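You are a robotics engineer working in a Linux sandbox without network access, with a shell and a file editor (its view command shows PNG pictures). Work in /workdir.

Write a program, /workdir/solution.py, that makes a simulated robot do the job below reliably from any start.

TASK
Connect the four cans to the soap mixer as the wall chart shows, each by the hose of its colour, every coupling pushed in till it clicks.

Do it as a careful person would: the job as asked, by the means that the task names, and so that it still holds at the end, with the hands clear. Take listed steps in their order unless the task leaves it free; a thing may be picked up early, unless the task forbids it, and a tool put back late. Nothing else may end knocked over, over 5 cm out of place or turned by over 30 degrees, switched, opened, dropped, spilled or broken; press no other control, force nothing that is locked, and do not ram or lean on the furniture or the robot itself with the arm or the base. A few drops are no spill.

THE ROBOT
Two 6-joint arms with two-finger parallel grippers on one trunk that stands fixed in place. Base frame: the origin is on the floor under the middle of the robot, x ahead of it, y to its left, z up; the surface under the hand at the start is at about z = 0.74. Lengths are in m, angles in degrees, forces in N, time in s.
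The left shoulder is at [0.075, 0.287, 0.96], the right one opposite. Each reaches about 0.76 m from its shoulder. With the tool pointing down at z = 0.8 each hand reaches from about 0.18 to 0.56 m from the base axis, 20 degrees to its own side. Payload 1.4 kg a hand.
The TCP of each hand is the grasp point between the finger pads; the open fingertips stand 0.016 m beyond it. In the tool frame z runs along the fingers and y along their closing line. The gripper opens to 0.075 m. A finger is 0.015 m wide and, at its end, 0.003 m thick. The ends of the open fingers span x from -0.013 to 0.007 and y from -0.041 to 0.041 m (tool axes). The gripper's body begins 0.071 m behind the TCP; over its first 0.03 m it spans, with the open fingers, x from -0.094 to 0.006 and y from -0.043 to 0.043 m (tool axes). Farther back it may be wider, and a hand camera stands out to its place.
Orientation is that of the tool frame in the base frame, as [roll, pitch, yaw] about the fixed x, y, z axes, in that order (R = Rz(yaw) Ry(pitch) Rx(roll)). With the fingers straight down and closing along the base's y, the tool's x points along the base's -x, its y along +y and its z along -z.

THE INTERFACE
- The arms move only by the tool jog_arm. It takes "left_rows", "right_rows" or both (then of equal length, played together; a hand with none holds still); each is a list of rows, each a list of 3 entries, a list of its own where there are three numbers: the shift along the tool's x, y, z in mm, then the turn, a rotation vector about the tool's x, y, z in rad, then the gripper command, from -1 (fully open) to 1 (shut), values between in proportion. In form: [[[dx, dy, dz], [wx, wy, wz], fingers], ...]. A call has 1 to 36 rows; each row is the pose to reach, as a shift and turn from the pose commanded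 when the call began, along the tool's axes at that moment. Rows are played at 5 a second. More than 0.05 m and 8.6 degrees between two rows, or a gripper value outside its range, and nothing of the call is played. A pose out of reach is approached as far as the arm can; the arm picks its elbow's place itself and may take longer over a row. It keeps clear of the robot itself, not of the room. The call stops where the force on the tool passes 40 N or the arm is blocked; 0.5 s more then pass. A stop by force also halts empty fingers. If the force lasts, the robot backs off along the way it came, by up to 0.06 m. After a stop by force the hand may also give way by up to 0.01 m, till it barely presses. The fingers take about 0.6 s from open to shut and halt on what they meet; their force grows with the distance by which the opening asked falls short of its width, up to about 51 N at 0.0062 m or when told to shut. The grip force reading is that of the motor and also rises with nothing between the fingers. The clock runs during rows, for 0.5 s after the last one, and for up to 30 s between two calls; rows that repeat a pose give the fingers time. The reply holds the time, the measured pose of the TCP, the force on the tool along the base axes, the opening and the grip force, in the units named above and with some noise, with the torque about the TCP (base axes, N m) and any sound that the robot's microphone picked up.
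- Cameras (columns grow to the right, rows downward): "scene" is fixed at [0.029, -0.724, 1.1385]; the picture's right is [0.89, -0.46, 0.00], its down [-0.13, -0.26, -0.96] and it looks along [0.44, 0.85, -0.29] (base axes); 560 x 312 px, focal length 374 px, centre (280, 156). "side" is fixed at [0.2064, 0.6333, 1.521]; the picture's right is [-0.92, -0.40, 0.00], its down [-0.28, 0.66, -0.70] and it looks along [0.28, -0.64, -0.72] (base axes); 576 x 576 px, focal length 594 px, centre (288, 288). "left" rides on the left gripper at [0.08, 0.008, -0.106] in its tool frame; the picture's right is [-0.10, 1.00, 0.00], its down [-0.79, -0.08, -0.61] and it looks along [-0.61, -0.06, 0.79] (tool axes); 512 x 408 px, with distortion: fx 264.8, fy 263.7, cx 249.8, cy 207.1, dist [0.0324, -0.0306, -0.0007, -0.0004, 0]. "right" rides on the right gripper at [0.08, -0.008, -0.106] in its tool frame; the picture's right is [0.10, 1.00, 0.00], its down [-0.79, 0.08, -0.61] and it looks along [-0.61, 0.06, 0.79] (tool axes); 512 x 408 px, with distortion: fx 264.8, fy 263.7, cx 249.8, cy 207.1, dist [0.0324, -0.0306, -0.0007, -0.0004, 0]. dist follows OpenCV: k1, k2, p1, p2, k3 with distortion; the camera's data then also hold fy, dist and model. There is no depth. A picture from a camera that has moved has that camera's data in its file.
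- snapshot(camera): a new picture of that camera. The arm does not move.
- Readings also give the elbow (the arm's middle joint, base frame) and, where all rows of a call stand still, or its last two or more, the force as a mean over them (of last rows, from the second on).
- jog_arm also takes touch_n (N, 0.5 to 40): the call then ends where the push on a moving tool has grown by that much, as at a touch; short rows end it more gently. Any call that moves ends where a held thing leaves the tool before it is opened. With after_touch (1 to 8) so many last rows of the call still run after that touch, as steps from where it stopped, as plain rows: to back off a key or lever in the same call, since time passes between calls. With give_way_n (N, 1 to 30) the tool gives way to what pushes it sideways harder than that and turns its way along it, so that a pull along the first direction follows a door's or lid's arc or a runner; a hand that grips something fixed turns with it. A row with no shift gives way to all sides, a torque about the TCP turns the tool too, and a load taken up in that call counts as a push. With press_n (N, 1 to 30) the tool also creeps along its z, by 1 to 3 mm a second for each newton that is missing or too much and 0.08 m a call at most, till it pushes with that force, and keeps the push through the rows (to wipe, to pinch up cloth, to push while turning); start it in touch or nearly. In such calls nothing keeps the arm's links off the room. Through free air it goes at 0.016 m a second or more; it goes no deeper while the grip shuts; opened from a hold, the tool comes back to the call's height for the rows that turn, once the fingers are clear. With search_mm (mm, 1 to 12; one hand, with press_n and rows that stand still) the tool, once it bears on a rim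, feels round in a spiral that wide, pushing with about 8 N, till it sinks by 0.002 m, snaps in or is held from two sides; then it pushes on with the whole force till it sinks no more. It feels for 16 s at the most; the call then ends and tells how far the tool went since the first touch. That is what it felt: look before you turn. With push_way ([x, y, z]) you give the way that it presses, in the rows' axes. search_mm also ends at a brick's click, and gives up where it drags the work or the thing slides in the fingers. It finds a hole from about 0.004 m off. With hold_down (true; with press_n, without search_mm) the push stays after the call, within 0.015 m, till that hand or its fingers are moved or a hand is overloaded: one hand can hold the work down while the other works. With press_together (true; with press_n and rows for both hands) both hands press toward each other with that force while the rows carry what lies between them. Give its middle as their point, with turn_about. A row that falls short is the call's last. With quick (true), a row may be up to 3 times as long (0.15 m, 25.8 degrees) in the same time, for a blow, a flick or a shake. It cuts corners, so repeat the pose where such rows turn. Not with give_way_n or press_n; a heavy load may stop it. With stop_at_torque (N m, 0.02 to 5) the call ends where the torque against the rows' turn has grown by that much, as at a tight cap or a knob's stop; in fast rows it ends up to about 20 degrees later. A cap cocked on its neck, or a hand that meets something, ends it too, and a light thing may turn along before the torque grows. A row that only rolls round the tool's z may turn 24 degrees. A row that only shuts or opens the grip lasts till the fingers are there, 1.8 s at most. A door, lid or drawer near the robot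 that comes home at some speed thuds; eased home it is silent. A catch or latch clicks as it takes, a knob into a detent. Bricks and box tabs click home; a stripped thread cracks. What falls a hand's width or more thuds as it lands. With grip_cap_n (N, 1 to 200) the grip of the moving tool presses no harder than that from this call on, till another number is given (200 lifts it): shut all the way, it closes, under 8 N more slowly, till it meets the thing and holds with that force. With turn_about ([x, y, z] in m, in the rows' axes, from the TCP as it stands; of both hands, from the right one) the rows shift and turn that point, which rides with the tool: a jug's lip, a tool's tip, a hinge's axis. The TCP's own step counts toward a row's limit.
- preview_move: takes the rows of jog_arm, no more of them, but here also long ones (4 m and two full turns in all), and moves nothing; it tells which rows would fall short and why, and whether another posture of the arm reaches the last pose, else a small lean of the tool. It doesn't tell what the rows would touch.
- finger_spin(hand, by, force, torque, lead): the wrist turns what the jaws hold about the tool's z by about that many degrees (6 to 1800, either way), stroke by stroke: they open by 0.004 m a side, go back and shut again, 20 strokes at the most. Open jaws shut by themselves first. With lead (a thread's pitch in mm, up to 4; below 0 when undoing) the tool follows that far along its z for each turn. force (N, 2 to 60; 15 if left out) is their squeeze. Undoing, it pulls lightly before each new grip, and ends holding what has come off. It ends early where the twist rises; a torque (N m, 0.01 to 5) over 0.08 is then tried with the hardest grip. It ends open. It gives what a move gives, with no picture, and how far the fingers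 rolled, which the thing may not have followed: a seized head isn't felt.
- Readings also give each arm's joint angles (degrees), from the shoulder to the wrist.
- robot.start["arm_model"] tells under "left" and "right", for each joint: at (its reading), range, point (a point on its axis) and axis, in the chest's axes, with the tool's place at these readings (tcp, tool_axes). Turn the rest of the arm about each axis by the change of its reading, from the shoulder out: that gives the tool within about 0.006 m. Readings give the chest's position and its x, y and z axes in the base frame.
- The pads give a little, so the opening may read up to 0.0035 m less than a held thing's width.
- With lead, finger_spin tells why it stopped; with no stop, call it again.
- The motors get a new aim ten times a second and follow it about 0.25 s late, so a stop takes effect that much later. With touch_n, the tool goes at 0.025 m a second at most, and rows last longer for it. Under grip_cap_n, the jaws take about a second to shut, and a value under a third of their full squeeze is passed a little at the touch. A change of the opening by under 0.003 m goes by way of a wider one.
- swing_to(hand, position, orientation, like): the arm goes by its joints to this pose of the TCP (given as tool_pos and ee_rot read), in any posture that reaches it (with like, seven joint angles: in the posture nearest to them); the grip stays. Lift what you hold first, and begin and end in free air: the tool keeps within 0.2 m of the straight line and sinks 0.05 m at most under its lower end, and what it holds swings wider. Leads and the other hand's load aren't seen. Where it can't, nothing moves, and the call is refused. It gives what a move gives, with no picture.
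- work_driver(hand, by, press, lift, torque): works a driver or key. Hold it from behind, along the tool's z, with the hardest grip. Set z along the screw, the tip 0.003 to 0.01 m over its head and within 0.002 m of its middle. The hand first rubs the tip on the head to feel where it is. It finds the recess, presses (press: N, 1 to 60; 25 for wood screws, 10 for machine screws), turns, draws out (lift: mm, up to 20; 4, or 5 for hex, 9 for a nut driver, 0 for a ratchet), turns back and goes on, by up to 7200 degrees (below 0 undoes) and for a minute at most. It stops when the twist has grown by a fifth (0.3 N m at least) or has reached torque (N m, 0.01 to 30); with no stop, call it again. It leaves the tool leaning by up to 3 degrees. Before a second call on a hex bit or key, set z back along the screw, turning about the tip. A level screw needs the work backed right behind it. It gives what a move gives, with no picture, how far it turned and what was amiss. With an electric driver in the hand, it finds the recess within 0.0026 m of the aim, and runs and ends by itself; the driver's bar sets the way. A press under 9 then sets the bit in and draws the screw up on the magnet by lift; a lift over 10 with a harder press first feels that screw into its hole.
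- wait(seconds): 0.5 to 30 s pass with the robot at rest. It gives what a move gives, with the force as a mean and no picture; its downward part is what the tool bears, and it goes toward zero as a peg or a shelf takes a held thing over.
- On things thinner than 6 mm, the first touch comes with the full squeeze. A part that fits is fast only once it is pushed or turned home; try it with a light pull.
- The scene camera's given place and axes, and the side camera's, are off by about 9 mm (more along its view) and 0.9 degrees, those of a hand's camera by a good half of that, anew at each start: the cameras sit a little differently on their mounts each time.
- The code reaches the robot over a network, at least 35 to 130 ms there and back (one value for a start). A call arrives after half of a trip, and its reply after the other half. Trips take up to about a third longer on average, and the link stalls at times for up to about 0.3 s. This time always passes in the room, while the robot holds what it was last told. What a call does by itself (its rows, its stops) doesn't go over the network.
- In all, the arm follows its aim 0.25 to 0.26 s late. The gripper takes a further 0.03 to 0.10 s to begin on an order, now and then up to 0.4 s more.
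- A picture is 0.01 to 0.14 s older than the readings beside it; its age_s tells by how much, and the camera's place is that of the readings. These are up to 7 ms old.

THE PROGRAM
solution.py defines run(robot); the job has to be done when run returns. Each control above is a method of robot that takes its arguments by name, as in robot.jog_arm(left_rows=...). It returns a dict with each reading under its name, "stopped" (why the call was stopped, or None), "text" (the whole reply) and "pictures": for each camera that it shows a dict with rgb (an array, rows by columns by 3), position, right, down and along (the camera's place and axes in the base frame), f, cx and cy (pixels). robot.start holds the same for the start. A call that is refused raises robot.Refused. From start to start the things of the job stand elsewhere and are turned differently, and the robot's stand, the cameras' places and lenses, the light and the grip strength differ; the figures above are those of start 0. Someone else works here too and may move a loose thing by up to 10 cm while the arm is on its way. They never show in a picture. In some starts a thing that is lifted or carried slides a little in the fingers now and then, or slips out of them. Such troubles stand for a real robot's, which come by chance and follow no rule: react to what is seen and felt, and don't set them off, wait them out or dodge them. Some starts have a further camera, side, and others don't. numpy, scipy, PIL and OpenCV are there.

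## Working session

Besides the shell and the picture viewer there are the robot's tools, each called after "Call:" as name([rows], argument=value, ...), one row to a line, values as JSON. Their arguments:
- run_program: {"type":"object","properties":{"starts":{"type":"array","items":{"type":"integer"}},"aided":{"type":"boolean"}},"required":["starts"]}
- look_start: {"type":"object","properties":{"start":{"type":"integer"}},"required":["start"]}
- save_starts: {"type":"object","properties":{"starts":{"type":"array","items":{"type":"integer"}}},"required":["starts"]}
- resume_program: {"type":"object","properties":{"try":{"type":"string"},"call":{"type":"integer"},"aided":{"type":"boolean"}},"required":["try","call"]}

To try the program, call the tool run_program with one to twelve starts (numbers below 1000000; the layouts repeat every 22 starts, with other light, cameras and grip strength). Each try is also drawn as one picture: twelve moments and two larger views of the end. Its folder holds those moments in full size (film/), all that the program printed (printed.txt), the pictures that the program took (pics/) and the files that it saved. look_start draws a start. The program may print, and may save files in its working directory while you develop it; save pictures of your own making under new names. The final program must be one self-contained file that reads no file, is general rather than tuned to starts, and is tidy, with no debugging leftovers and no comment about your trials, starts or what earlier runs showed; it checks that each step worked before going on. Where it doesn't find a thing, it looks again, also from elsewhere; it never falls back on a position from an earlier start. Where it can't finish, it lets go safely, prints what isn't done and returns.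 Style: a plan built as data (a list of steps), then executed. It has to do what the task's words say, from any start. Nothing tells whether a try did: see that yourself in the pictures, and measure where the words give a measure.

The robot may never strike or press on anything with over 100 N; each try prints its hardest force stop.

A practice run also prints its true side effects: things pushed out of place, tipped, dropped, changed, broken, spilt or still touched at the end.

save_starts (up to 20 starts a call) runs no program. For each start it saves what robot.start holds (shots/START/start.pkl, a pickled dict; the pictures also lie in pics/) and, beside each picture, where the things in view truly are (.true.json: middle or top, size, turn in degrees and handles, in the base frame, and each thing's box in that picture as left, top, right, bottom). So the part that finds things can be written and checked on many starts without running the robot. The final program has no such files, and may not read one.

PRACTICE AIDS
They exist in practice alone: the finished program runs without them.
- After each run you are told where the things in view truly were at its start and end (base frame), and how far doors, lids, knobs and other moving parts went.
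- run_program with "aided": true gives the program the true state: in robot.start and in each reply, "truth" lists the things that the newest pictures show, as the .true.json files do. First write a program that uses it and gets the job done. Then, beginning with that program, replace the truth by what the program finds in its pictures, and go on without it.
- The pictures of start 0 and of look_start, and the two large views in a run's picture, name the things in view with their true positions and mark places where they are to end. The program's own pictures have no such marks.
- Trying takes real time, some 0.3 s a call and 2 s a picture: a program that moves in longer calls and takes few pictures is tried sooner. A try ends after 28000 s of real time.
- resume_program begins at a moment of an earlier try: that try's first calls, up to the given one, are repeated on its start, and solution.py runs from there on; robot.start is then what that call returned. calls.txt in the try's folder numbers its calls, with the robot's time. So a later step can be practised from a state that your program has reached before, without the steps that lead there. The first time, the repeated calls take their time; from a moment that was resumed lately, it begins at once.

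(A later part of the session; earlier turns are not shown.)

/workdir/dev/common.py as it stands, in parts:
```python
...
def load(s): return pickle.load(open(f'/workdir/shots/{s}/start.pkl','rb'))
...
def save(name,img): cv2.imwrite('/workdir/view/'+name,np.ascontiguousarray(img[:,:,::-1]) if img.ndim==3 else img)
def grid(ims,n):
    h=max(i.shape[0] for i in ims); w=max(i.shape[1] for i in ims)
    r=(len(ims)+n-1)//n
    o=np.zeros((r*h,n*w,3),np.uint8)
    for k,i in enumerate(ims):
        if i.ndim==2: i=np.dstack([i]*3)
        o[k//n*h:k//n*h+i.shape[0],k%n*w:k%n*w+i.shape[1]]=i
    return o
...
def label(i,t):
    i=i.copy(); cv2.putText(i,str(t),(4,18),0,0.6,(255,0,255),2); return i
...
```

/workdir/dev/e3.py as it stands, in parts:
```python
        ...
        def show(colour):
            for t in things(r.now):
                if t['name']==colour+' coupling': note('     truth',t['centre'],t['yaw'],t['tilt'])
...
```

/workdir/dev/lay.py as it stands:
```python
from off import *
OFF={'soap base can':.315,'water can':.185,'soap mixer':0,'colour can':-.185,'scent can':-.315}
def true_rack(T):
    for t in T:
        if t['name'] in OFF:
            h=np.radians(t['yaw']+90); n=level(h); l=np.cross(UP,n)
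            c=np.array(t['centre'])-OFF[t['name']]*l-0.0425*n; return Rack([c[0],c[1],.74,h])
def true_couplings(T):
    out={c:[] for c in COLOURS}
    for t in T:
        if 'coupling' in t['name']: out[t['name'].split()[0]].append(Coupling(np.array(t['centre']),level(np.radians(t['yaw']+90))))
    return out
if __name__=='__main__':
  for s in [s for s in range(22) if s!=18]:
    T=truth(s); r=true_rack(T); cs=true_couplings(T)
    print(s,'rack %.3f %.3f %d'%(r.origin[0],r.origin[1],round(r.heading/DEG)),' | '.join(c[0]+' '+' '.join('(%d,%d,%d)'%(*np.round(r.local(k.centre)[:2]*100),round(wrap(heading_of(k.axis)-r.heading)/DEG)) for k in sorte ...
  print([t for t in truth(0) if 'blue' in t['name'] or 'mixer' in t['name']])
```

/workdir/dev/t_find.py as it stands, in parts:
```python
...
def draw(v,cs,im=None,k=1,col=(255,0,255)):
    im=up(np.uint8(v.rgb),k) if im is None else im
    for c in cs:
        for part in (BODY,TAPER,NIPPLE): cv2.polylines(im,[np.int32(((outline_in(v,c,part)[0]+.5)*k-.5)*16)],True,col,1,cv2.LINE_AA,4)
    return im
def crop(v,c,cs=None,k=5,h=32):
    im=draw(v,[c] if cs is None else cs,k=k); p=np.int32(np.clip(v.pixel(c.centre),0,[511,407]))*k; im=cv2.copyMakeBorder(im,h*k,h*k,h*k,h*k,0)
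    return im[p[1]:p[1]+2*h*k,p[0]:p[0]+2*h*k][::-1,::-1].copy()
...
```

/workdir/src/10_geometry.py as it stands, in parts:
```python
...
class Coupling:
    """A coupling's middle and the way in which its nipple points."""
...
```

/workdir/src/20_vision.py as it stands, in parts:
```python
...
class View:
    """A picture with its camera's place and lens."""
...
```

```bash
cd /workdir && cat > dev/n.sh <<'E'
#!/bin/bash
# n.sh run start : condensed notes
awk '/^  #/{n=$1; if ($0 ~ /STOP|heard|reach/) print; next} /^travel/{next} {print n, $0}' /workdir/runs/$(printf %03d $1)_start$2/notes.txt | sed 's/  */ /g' | cut -c1-${3:-230}
E
chmod +x dev/n.sh; dev/n.sh 7 0
```

```text
 STEP find the cans and the mixer
#4 rough [np.float64(0.5500000000000007), np.float64(8.881784197001252e-16), 0.74, np.float64(0.0)] {0: 'yellow', 1: 'blue', 6: 'red', 7: 'green'}
#6 ports []
#8 ports [0, 1, 2, 3, 4, 5, 6, 7]
#10 ports [2, 3, 4, 5, 6, 7]
#12 ports [0, 1, 2, 3, 4, 5, 6, 7]
#14 ports [4, 5, 6, 7]
#16 ports [1, 2, 3, 4, 5, 6]
#16 mounted True [0.015 0.319 0.043 0.534 1.279 0.406] [ 0.544 -0.006 0.739] -0.6044980381884492
#19 ports []
#21 ports [0, 1, 2, 3, 4, 5, 6]
#23 ports [0, 1, 2, 3, 4, 5]
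#25 ports [0, 1, 2, 3, 4, 5, 6]
#27 ports [0, 1, 2, 3]
#29 ports [1, 2, 3, 4, 5, 6]
#29 mounted True [ 0.593 0.136 0.307 -3.998 1.922 -0.509] [ 0.545 -0. 0.738] -0.23819213867151656
#29 STEP read the wall chart
#29 chart [[77, 98, 82, 92], [75, 92, 85, 98], [97, 77, 69, 75], [69, 82, 98, 85]]
#29 STEP look at the hoses
#35 depths {'yellow': array([0.18, 0.2 ]), 'blue': array([0.05, 0.05, 0.06]), 'red': array([0.22, 0.24]), 'green': array([0.15, 0.13])}
#35 STEP plug the blue hose into its can
#39 located err [4.4 0.6 0.7] dh -0.4 pitch -3.2/0 q 0.98
#39 GRASP blue 1 left tilt -15 way 1 roll 0 [-0.057 0.32 0.011] 91
#42 hover err [ 2.7 -0. 1.7] dh -0.1 pitch 0.0/0 q 0.97
#44 hover err [1.7 0.1 2.2] dh 0.1 pitch 0.0/0 q 0.97
#50 gripped 0.0168 off plan [ 0.028 -0.454 0.226]
#52 kept err [2. 0.1 3.9] dh -1.0 pitch 0.0/-2
#52 in hand err [ 3.8 -0.1 1.1] dh -0.8 pitch 0.1/-2 q 0.53 change [ 1.786 -0.217 -2.851]
#52 LAY [-0.18 0.34 0.009] 90
#59 located err [2.5 0.6 3.5] dh 0.2 pitch -3.3/0 q 0.98
#59 GRASP blue 1 left tilt 45 way 1 roll 0 [-0.18 0.34 0.014] 91
#62 hover err [2.6 3. 1.6] dh 0.4 pitch -0.0/0 q 0.91
#64 hover err [2.2 2.5 0.2] dh 0.6 pitch 0.0/0 q 0.93
#67 gripped 0.0164 off plan [ 0.04 0.699 -0.769]
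#69 kept err [ 3.7 2.1 -0.1] dh 0.6 pitch -0.3/0
#69 in hand err [ 3.8 2.2 -0.6] dh 0.6 pitch 0.1/0 q 0.61 change [ 0.153 0.152 -0.461]
#71 kept err [-1.7 4.2 -0.8] dh -0.8 pitch 1.6/-2
#71 in hand err [-3.4 2.6 -4. ] dh -1.0 pitch 1.3/-2 q 0.51 change [-1.787 -1.639 -3.123]
#73 kept err [-3.8 3.2 -3.3] dh -0.1 pitch 2.2/-2
#73 in hand err [-4.4 3. -3.2] dh -0.1 pitch 2.2/-2 q 0.51 change [-0.66 -0.117 0.062]
#73 mouth [-0. -0.438 -0.041]
#78 before err [-3.9 4.7 -4.2] dh -0.4 pitch 1.9/-2
#78 PEEK before tip [-3. 0. 1.1] hd 0 pitch -2
 #79 l 4 [0. 0. 0.] {'press_n': 18, 'search_mm': 5} t 133.1 [0.5175, 0.1841, 0.7901] F [-3.7, -0.6, 1.2] w 0.0164 STOP stopped in row 4 (left hand): it sank and bears again, or is held from two sides {'the left tool went since the
#80 after err [-3.2 5.2 -4.5] dh -1.0 pitch -0.8/-3
#80 PEEK after tip [13. 0. -2.4] hd 0 pitch -3
#82 STEP plug the blue hose into the mixer
#89 located err [-4.4 0.2 5.5] dh -0.8 pitch 2.1/0 q 1.00
#89 GRASP blue 5 left tilt 45 way 1 roll 8 [-0.04 -0.162 0.016] -71
#92 hover err [-6.3 2.5 6.3] dh -0.6 pitch 0.1/0 q 1.00
#95 hover err [-6.8 -0. 6.6] dh -0.6 pitch 0.2/0 q 0.82
#101 gripped 0.0164 off plan [-0.584 -0.047 -0.914]
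#103 kept err [-6.4 0.8 7.6] dh -0.9 pitch 0.2/0
#103 in hand err [-8.2 0.2 2.4] dh -0.9 pitch -0.3/0 q 0.46 change [-1.789 -1.271 -5.044]
#105 kept err [-6.8 2.1 0.3] dh -0.3 pitch 1.6/-3
#105 in hand err [-7.3 1.9 0.3] dh -0.4 pitch 1.5/-3 q 0.46 change [-0.532 -0.261 -0.018]
#107 kept err [-6.6 3.4 0.1] dh -0.2 pitch 2.1/-4
#107 in hand err [-6.8 3.3 0.2] dh -0.3 pitch 1.9/-4 q 0.54 change [-0.151 -0.016 0.081]
#109 kept err [-5.4 3.3 -0.1] dh -0.3 pitch 2.1/-4
#109 in hand err [-5.8 3.3 -0.1] dh -0.4 pitch 2.1/-4 q 0.51 change [-0.367 -0.001 0.037]
#109 mouth [0. 0. 0.]
#113 before err [-5.5 3. -0.4] dh -0.4 pitch 2.1/-4
#113 PEEK before tip [-2.1 1. -2.8] hd 0 pitch -4
 #114 l 4 [ 0. 0. -0.] {'press_n': 18, 'search_mm': 5} t 192.5 [0.52, -0.0691, 0.7991] F [-2.9, 0.2, 1.0] w 0.0164 STOP stopped in row 4 (left hand): it sank and bears again, or is held from two sides {'the left tool went since th
#115 after err [-5.6 4.3 -1.3] dh 0.4 pitch -4.4/-4
#115 PEEK after tip [12.9 -0.4 -2.8] hd -3 pitch -4
#117 STEP plug the green hose into its can
#123 located err [-7.9 -3.7 1.1] dh -0.2 pitch 1.3/0 q 0.96
#123 GRASP green 7 right tilt 0 way 1 roll 0 [-0.152 -0.159 0.012] -93
#126 hover err [-6.7 -2.7 1. ] dh -0.1 pitch -0.0/0 q 0.97
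#128 hover err [-6.1 -2.1 1. ] dh 0.1 pitch 0.0/0 q 0.84
#132 gripped 0.0168 off plan [ 0.146 -0.712 0.285]
#134 kept err [-7.3 -2. 1.6] dh -0.6 pitch -0.1/0
#134 in hand err [-6.8 -1.6 1.4] dh -0.3 pitch -0.0/0 q 0.59 change [ 0.465 0.402 -0.204]
#134 LAY [-0.12 -0.22 0.009] -60
#141 located err [-7.7 1.8 -0.2] dh 0.5 pitch 4.4/0 q 0.94
#141 GRASP green 7 right tilt 45 way 1 roll 0 [-0.121 -0.219 0.011] -59
#144 hover err [-7.7 1.1 -0.2] dh -0.7 pitch 0.0/0 q 0.81
#146 hover err [-8.4 1.2 -0.3] dh -0.3 pitch 0.1/0 q 0.80
#152 gripped 0.0164 off plan [-0.186 0.034 -0.226]
#154 kept err [-7.7 1. 0.5] dh 0.6 pitch 0.1/0
#154 in hand err [-8.9 2.1 -2.6] dh 0.6 pitch -0.1/0 q 0.46 change [-1.166 1.147 -3.12 ]
#156 kept err [-3.3 5.3 -1.6] dh 0.3 pitch 1.6/-1
#156 in hand err [-4.3 5.5 -1.4] dh 0.3 pitch 1.7/-1 q 0.54 change [-1.024 0.151 0.218]
#158 kept err [-4.6 5.9 -2.3] dh 0.6 pitch 1.9/-2
#158 in hand err [-4.8 6. -1.9] dh 0.5 pitch 1.4/-2 q 0.53 change [-0.156 0.082 0.339]
#160 kept err [-4.7 6.8 -2.1] dh 1.2 pitch 2.1/-2
#160 in hand err [-5.8 6.6 -2.4] dh 1.1 pitch 2.4/-2 q 0.54 change [-1.101 -0.19 -0.243]
#160 mouth [0. 0. 0.]
#164 before err [-5.7 5.9 -2.1] dh 0.7 pitch 2.2/-2
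#164 PEEK before tip [-2. -1.5 0.1] hd -1 pitch -2
 #165 r 4 [0. 0. 0.] {'press_n': 18, 'search_mm': 5} t 265.0 [0.5144, -0.3198, 0.8048] F [-2.5, -0.5, 1.8] w 0.0164 STOP stopped in row 4 (right hand): it sank and bears again, or is held from two sides {'the right tool went since
#166 after err [-5.8 6.8 -2.3] dh 0.8 pitch -1.9/0
#166 PEEK after tip [13. -0.5 0. ] hd -1 pitch 0
#168 STEP plug the green hose into the mixer
#172 located err [4.2 2.6 2.2] dh 0.1 pitch 1.7/0 q 0.94
#172 GRASP green 4 right tilt 45 way 1 roll 0 [-0.151 0.108 0.013] 86
#176 hover err [3.9 4.1 3.8] dh 0.1 pitch 0.1/0 q 0.77
#178 hover err [2.9 3.6 3. ] dh -0.0 pitch 0.1/0 q 0.83
#182 gripped 0.0164 off plan [-0.86 0.738 0.271]
#184 kept err [4.5 2.3 7.1] dh 4.1 pitch 0.0/-20
#184 in hand err [5.1 3. 7.2] dh 4.1 pitch -0.5/-20 q 0.55 change [0.623 0.656 0.105]
#186 kept err [-3.1 5.9 4.2] dh 4.9 pitch 1.8/-24
#186 in hand err [-2.6 6. 4.1] dh 4.8 pitch 1.8/-24 q 0.55 change [ 0.493 0.026 -0.164]
#188 kept err [-1.5 5.7 3.9] dh 5.0 pitch 2.3/-24
#188 in hand err [-1.9 5.6 3.8] dh 5.0 pitch 2.9/-24 q 0.53 change [-0.458 -0.028 -0.13 ]
#190 kept err [-2.1 6.2 3.7] dh 4.1 pitch 1.9/-23
#190 in hand err [-2. 6.4 3.6] dh 4.0 pitch 2.1/-23 q 0.47 change [ 0.119 0.133 -0.105]
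#190 mouth [0. 0. 0.]
#194 before err [-2.3 5.6 3.6] dh 5.0 pitch 2.1/-23
#194 PEEK before tip [ -9.2 -3.1 -16.4] hd -5 pitch -23
#196 after err [4.9 5.4 4.6] dh 4.0 pitch -12.5/-21
#196 PEEK after tip [ 3.2 -2.9 -18.5] hd -2 pitch -21
#199 kept err [-3.1 5.8 10.1] dh -0.1 pitch 10.9/-3
#199 in hand err [-3.7 6.2 7. ] dh -0.2 pitch 11.1/-3 q 0.28 change [-1.223 0.225 -2.967]
#201 kept err [-2.3 6.7 9.4] dh -0.2 pitch 2.4/6
#201 in hand err [-2.7 6.7 7.4] dh -0.2 pitch 2.5/6 q 0.10 change [-0.482 -0.011 -1.991]
#203 kept err [-2.6 6.8 10.5] dh -0.8 pitch 2.0/6
#203 in hand err [-3.7 7. 7.2] dh -0.8 pitch 2.1/6 q 0.08 change [-1.259 0.18 -3.281]
#203 mouth [0. 0. 0.]
#208 before err [-0.9 5.6 9.9] dh -1.1 pitch 2.1/6
#208 PEEK before tip [-7.1 -0.5 -5.2] hd 1 pitch 6
 #209 r 4 [0. 0. 0.] {'press_n': 18, 'search_mm': 5} t 356.7 [0.5267, -0.0271, 0.8081] F [-3.5, -2.9, 1.0] w 0.0164 STOP stopped in row 4 (right hand): it sank and bears again, or is held from two sides {'the right tool went since
#210 after err [10.9 4. 17.7] dh -12.8 pitch -6.1/71
#210 PEEK after tip [-5.1 3.1 11.1] hd 14 pitch 71
#213 kept err [ 6.6 6.3 19.4] dh -11.3 pitch 2.0/64
#213 in hand err [ 6.7 5.6 15.4] dh -11.3 pitch 1.9/64 q 0.18 change [ 0.095 -0.719 -3.999]
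#215 kept err [ 7.4 4.8 18.5] dh -11.3 pitch 2.5/63
#215 in hand err [ 7.5 4.9 20.9] dh -11.2 pitch 2.7/63 q 0.05 change [0.18 0.077 2.335]
#217 kept err [ 7. 6.2 19.1] dh -11.0 pitch 2.1/63
#217 in hand err [ 6. 6.5 13.9] dh -10.9 pitch 2.1/63 q 0.10 change [-1.301 0.13 -5.189]
#217 mouth [0. 0. 0.]
#222 before err [ 7. 6.5 19. ] dh -11.2 pitch 2.0/64
#222 PEEK before tip [-29.1 0.2 -1.2] hd 11 pitch 64
 #223 r 4 [0. 0. 0.] {'press_n': 18, 'search_mm': 5} t 376.7 [0.529, -0.0338, 0.7951] F [-4.4, 2.8, 3.6] w 0.0164 STOP stopped in row 4 (right hand): the force on the tool passed its limit at 40 N (the readings are from after the 
#224 after err [18.3 0.8 17.6] dh -13.0 pitch -2.0/75
#224 PEEK after tip [-12.8 -2.3 -0.4] hd 14 pitch 75
#227 kept err [16. 3.5 19. ] dh -13.1 pitch 1.9/79
#227 in hand err [14.5 4.2 15.2] dh -13.1 pitch 2.1/79 q 0.31 change [-1.72 0.349 -3.772]
#229 kept err [15.4 2.7 18.9] dh -13.2 pitch 2.3/80
#229 in hand err [14.5 3.3 15.1] dh -13.2 pitch 2.4/80 q 0.33 change [-1.222 0.299 -3.703]
#231 kept err [16.3 3.7 19.3] dh -13.1 pitch 2.0/79
#231 in hand err [15.5 4.4 16. ] dh -13.2 pitch 1.9/79 q 0.15 change [-1.061 0.475 -3.261]
#231 mouth [0. 0. 0.]
#235 before err [16.2 1.6 18.9] dh -13.2 pitch 1.9/79
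#235 PEEK before tip [-44.6 5.1 6. ] hd 13 pitch 79
#237 after err [20.1 1. 18.9] dh -12.9 pitch -0.8/76
#237 PEEK after tip [-11.3 0.6 1.7] hd 14 pitch 76
#240 kept err [15.5 3.8 19.7] dh -12.3 pitch 2.3/80
#240 in hand err [14.3 4.3 15.8] dh -12.3 pitch 2.5/80 q 0.33 change [-1.464 0.291 -3.764]
#242 kept err [16.2 2.3 19.6] dh -13.4 pitch 2.6/80
#242 in hand err [15.5 2.9 15.7] dh -13.3 pitch 2.6/80 q 0.33 change [-0.997 0.338 -3.81 ]
#244 kept err [16. 4.3 19.8] dh -12.8 pitch 1.6/79
#244 in hand err [15.6 4.6 18.2] dh -12.8 pitch 1.7/79 q 0.15 change [-0.57 0.156 -1.571]
#244 mouth [0. 0. 0.]
#247 before err [15.9 1.8 18.7] dh -13.2 pitch 2.3/80
#247 PEEK before tip [-45. -4. 7.1] hd 13 pitch 80
#249 after err [21.3 -1.9 17.8] dh -13.2 pitch -3.8/73
#249 PEEK after tip [-14.1 -12.9 5.3] hd 16 pitch 73
#250 TROUBLE the green coupling did not click
 #252 r 4 [36.7 3.1 34.4] {'touch_n': 8} t 441.9 [0.4484, -0.0501, 0.7917] F [2.1, 1.7, -1.0] w 0.0164 STOP stopped in row 2 (right hand): the force on the tool changed by as much as was asked {'stops so far': '1, the hardest at 4
#260 located err [ 0.1 -5.2 -3.9] dh 178.6 pitch 4.9/0 q 0.95
#260 GRASP green 4 right tilt 45 way 1 roll 0 [-0.045 0.014 0.007] -23
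#263 hover err [ 2.3 -4.9 -0.3] dh 179.1 pitch 0.1/0 q 0.77
#265 hover err [ 4.7 -5.3 0.3] dh 179.4 pitch 0.2/0 q 0.88
#268 gripped 0.0164 off plan [-0.595 0.005 -0.121]
#270 kept err [ 4.4 -5.1 1.4] dh -178.4 pitch -0.3/0
#270 in hand err [ 5.5 -5.9 -1.5] dh -178.2 pitch -0.5/0 q 0.55 change [-1.1 0.889 -2.89 ]
#272 kept err [-0.2 -5.9 -1.7] dh 167.3 pitch 2.6/-3
#272 in hand err [-0.3 -6.3 -1.7] dh 167.2 pitch 1.9/-3 q 0.55 change [0.073 0.351 0.03 ]
#274 kept err [-0.1 -6.5 -2.8] dh 167.6 pitch 1.9/-3
#274 in hand err [ 0.5 -6.7 -2.6] dh 167.6 pitch 1.9/-3 q 0.55 change [-0.609 0.087 0.176]
#276 kept err [ 0.9 -6.9 -2.2] dh 169.2 pitch 1.6/-2
#276 in hand err [ 1.1 -7. -2. ] dh 169.1 pitch 1.0/-2 q 0.58 change [-0.144 -0.013 0.181]
#276 mouth [0. 0. 0.]
#279 before err [ 0.3 -6.5 -2.3] dh 163.8 pitch 2.2/-3
#279 PEEK before tip [-57.9 -9.3 -0.4] hd -164 pitch -3
 #280 r 4 [0. 0. 0.] {'press_n': 18, 'search_mm': 5} t 480.6 [0.5174, -0.0304, 0.8028] F [-3.9, 0.2, 2.2] w 0.0164 STOP stopped in row 4 (right hand): it sank and bears again, or is held from two sides {'the right tool went since 
#281 after err [ 0.9 -4.8 -2.6] dh 180.0 pitch -2.2/0
#281 PEEK after tip [-41. -0.5 0. ] hd -179 pitch 0
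#283 STEP plug the yellow hose into its can
#289 located err [ 5.5 1.4 -0.3] dh -0.3 pitch 3.4/0 q 0.93
#289 GRASP yellow 0 left tilt 0 way 1 roll 0 [-0.197 0.239 0.01 ] 88
#292 hover err [3.4 1.2 0.5] dh -0.8 pitch 0.0/0 q 0.98
#294 hover err [2.8 1.1 0.5] dh -0.9 pitch 0.0/0 q 0.95
#297 gripped 0.0168 off plan [-0.037 0.231 0.024]
#299 kept err [3.9 0.5 1.2] dh 0.1 pitch 0.0/0
#299 in hand err [ 5.1 0.3 -0. ] dh 0.1 pitch -0.3/0 q 0.55 change [ 1.253 -0.153 -1.206]
#299 LAY [-0.18 0.26 0.009] 60
#306 located err [ 2.9 3.8 -1.5] dh -0.4 pitch 5.3/0 q 0.93
#306 GRASP yellow 0 left tilt 0 way 1 roll 0 [-0.18 0.259 0.009] 60
#309 hover err [ 3.4 3.7 -1.7] dh -0.1 pitch 5.3/0 q 0.95
#311 hover err [ 4.7 3.9 -1.7] dh 0.1 pitch 5.3/0 q 0.89
#315 gripped 0.0168 off plan [-0.755 -1.087 -1.087]
#317 kept err [ 5. 3.1 -0.8] dh -0.9 pitch 5.5/0
#317 in hand err [ 5. 2.5 -2.4] dh -0.3 pitch 4.8/0 q 0.59 change [-0.115 -0.631 -1.532]
#317 LAY [-0.18 0.26 0.009] 60
#324 located err [ 3.9 2.9 -1.1] dh -0.5 pitch 4.5/0 q 0.87
#324 GRASP yellow 0 left tilt 45 way 1 roll 0 [-0.181 0.26 0.01 ] 64
#327 hover err [ 3.5 3.8 -0.2] dh 0.2 pitch -0.0/0 q 0.96
#329 hover err [ 3.1 3.3 -0.3] dh -0.0 pitch 0.0/0 q 0.88
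#333 gripped 0.0164 off plan [-0.504 1.46 0.52 ]
#335 kept err [3.5 3.2 0.8] dh -0.0 pitch 0.0/0
#335 in hand err [ 2. 1.8 -2.6] dh -0.2 pitch -0.6/0 q 0.53 change [-1.498 -1.426 -3.361]
#337 kept err [-1.6 4.6 -3.1] dh -1.2 pitch 1.3/-2
#337 in hand err [-2.3 4.3 -3. ] dh -1.1 pitch 1.5/-2 q 0.62 change [-0.628 -0.308 0.081]
#339 kept err [-2.8 4.8 -3.5] dh -0.0 pitch 1.9/-2
#339 in hand err [-2.7 4.9 -3.5] dh -0.1 pitch 1.8/-2 q 0.53 change [0.052 0.112 0.056]
#339 mouth [-0. 1.545 -0.592]
#343 before err [-2.2 4.6 -4.8] dh -0.3 pitch 2.2/-2
#343 PEEK before tip [-3. 2. 1.1] hd 0 pitch -2
 #344 l 4 [0. 0. 0.] {'press_n': 18, 'search_mm': 5} t 581.9 [0.5046, 0.3113, 0.7872] F [-2.9, 0.1, 4.4] w 0.0164 STOP stopped in row 4 (left hand): the force on the tool passed its limit at 40 N (the readings are from after the s
#345 after err [-2.7 2.9 -2.7] dh -0.6 pitch -10.9/11
#345 PEEK after tip [-1.5 3.5 -3.9] hd 1 pitch 11
#348 kept err [-1.5 5.4 -3.6] dh -0.1 pitch 2.2/-2
#348 in hand err [-1.3 5.4 -3.6] dh -0.3 pitch 2.0/-2 q 0.54 change [ 0.23 -0.057 0.034]
#350 kept err [-1.3 5. -3.7] dh -0.3 pitch 1.8/-2
#350 in hand err [-1.5 5.1 -3.8] dh -0.4 pitch 1.9/-2 q 0.59 change [-0.19 0.028 -0.063]
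#350 mouth [ 0. 1.833 -0.06 ]
#354 before err [-1.9 2.7 -4.4] dh -0.1 pitch 2.3/-3
#354 PEEK before tip [-4. 2. 5.6] hd 0 pitch -3
 #355 l 4 [0. 0. 0.] {'press_n': 18, 'search_mm': 5} t 599.7 [0.5183, 0.3085, 0.7923] F [-2.0, 1.5, 2.1] w 0.0164 STOP stopped in row 4 (left hand): it sank and bears again, or is held from two sides {'the left tool went since the
#356 after err [-2.4 2.6 -4.3] dh -0.3 pitch -5.9/0
#356 PEEK after tip [13. 0. 0.] hd 0 pitch 0
#358 STEP plug the yellow hose into the mixer
#363 located err [-8.3 -2.9 4.5] dh -0.4 pitch -3.4/0 q 0.90
#363 GRASP yellow 3 left tilt 0 way 1 roll 0 [-0.208 -0.081 0.015] -82
#368 hover err [-6.7 -1. 6.7] dh -0.4 pitch -0.0/0 q 1.00
#370 hover err [-7.1 0.3 7.7] dh -0.6 pitch -0.0/0 q 0.90
#376 gripped 0.0168 off plan [ 0.904 4.228 -1.139]
#376 TROUBLE a place is out of the left arm's reach
#377 STEP plug the red hose into its can
#383 located err [-7.7 -1.2 3.8] dh -0.7 pitch -3.6/0 q 1.00
#383 GRASP red 6 right tilt 0 way 1 roll 0 [-0.217 -0.207 0.015] -77
#386 hover err [-8.2 -1.1 3.1] dh -0.7 pitch -0.0/0 q 0.98
#388 hover err [-7.4 -0.9 3. ] dh -0.9 pitch -0.0/0 q 0.95
#392 gripped 0.0168 off plan [-0.918 -0.41 0.349]
#394 kept err [-9.1 -0.3 3.2] dh 0.2 pitch -0.0/0
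#394 in hand err [-6.9 -0. 1.5] dh 0.3 pitch -0.4/0 q 0.57 change [ 2.162 0.298 -1.652]
#394 LAY [-0.22 -0.24 0.009] -60
#401 located err [-8. -0.3 3.4] dh 0.2 pitch -2.3/0 q 1.00
#401 GRASP red 6 right tilt 45 way 1 roll 0 [-0.221 -0.239 0.014] -61
#404 hover err [-8.3 -1.5 0.8] dh -0.2 pitch -0.0/0 q 1.00
#406 hover err [-8.7 -1.4 0.3] dh -0.2 pitch 0.0/0 q 0.93
#409 gripped 0.0164 off plan [-0.189 0.303 0.014]
#411 kept err [-8.5 -1. 0.5] dh -0.2 pitch 0.0/0
#411 in hand err [-8.8 0.1 -2.9] dh -0.2 pitch -0.5/0 q 0.53 change [-0.255 1.144 -3.406]
#413 kept err [-3.8 4.4 -2.6] dh 0.4 pitch 1.0/-1
#413 in hand err [-4.5 4.6 -2.2] dh 0.4 pitch 1.0/-1 q 0.45 change [-0.707 0.222 0.398]
#415 kept err [-4.1 6.1 -2.9] dh 0.4 pitch 2.8/-3
#415 in hand err [-4.2 6.3 -2.4] dh 0.4 pitch 2.3/-3 q 0.42 change [-0.102 0.254 0.523]
#415 mouth [-0. -0.07 -0.18]
#419 before err [-3.9 5.1 -3.5] dh 0.0 pitch 1.8/-2
#419 PEEK before tip [-3. -1. 0.1] hd 0 pitch -2
 #420 r 4 [0. 0. 0.] {'press_n': 18, 'search_mm': 5} t 704.6 [0.5144, -0.1914, 0.8043] F [-1.9, 0.9, 3.0] w 0.0164 STOP stopped in row 4 (right hand): it sank and bears again, or is held from two sides {'the right tool went since 
#421 after err [-3.4 4.2 -3.7] dh 0.5 pitch -6.0/0
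#421 PEEK after tip [13. 0. 0.] hd 0 pitch 0
#423 STEP plug the red hose into the mixer
#430 located err [6.1 3.8 3.8] dh -0.0 pitch 2.3/0 q 0.93
#430 GRASP red 2 right tilt 45 way 1 roll 0 [-0.243 0.218 0.015] 94
#434 hover err [5.5 3.9 5.2] dh -0.5 pitch 0.0/0 q 0.96
#436 hover err [4.1 3.9 5.1] dh -0.3 pitch 0.2/0 q 0.93
#440 gripped 0.0164 off plan [-1.044 0.334 0.05 ]
#442 kept err [3.5 2.1 6.4] dh -0.2 pitch -0.2/1
#442 in hand err [3.1 3.4 3.2] dh -0.3 pitch -1.0/1 q 0.47 change [-0.408 1.271 -3.221]
#444 kept err [-3.3 6.4 -0.7] dh -0.6 pitch 1.7/-4
#444 in hand err [-3.1 6.4 -1. ] dh -0.7 pitch 1.3/-4 q 0.50 change [ 0.189 -0.054 -0.266]
#446 kept err [-5.2 7.4 -1.7] dh -0.4 pitch 2.1/-4
#446 in hand err [-5.4 7.4 -1.7] dh -0.5 pitch 1.9/-4 q 0.58 change [-0.182 -0.009 0.031]
#448 kept err [-4.1 6.2 -1.8] dh -0.8 pitch 2.0/-5
#448 in hand err [-3.8 6.2 -1.8] dh -0.9 pitch 1.6/-5 q 0.50 change [ 0.216 -0.018 0.016]
#448 mouth [0. 0. 0.]
#453 before err [-4.2 6.9 -1.1] dh -0.0 pitch 1.7/-5
#453 PEEK before tip [-5.1 -3. -5.3] hd 0 pitch -5
 #454 r 4 [0. 0. 0.] {'press_n': 18, 'search_mm': 5} t 758.2 [0.5139, 0.069, 0.8035] F [-1.3, 2.2, 3.1] w 0.0164 STOP stopped in row 4 (right hand): it sank and bears again, or is held from two sides {'the right tool went since th
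#455 after err [-3.1 5.1 -1.4] dh -0.6 pitch -1.8/-1
#455 PEEK after tip [13. -0.1 -1.5] hd 2 pitch -1
#457 STEP take the hands away
```

View /workdir/runs/007_start0/film.png

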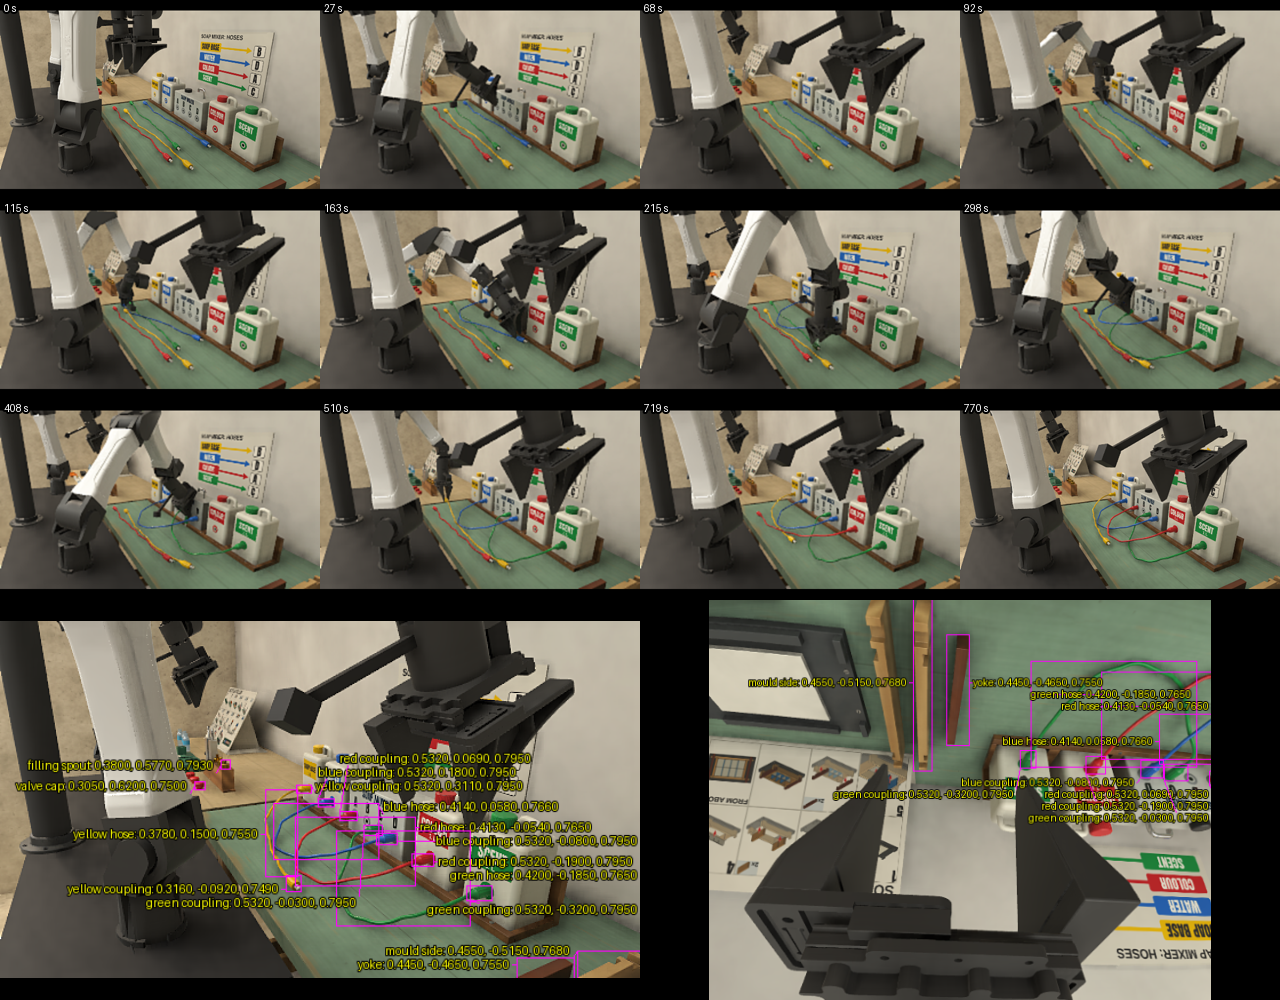

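```bash
cd /workdir/dev && cat > show.py <<'E'
# show.py run start  ids... [-c crop] [-n cols] [-p plain]
from t_find import *
def load_run(run,s):
    d=f'/workdir/runs/{run:03d}_start{s}/'; return pickle.load(open(d+'log.pkl','rb')),pickle.load(open(d+'extra.pkl','rb'))
def view_of(L,X,i):
    v=View(next(iter(L[i][2]['pictures'].values())))
    for e in X:
        if e[0]=='cam' and e[1]==i: v.position,v.axes=e[2],e[3]; v.hidden=np.unpackbits(e[4]).reshape(v.hidden.shape)
    return v
def bright(im,g=.65): return np.uint8(255*(im/255.)**g)
if __name__=='__main__':
    A=sys.argv[1:]; cr='-c' in A; plain='-p' in A; n=next((int(a[2:]) for a in A if a.startswith('-n')),6 if cr else 3); A=[a for a in A if a[0]!='-']
    run=int(A[0]); ims=[]
    for a in A[1:]:
        if a.endswith(':'): s=int(a[:-1]); L,X=load_run(run,s); continue
        ids=[int(a)] if '-' not in a else [i for i in range(int(a.split('-')[0]),min(len(L),int(a.split('-')[1])+1)) if L[i][0]=='snapshot']
        for i in ids:
            v=view_of(L,X,i); cs=[Coupling(e[3],e[4]) for e in X if e[0] not in('cam','kept') and e[1]==i]
            if cr:
                if not cs: continue
                v.rgb=np.float32(bright(v.rgb)); im=crop(v,cs[0],[] if plain else cs,k=3,h=45)
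            else: im=draw(v,[] if plain else cs); im=im[::-1,::-1].copy() if L[i][1]['camera'] in('left','right') else im
            ims.append(label(im,f'{s}:{i}'))
    save('a.png',grid(ims,n))
E
python3 show.py 7 -c 0: 52 62 64 69 71 73 103 105 154 156 172 176 178 184 186 194 199 201 213 227 335 337 442 446
```

```text
(no output)
```

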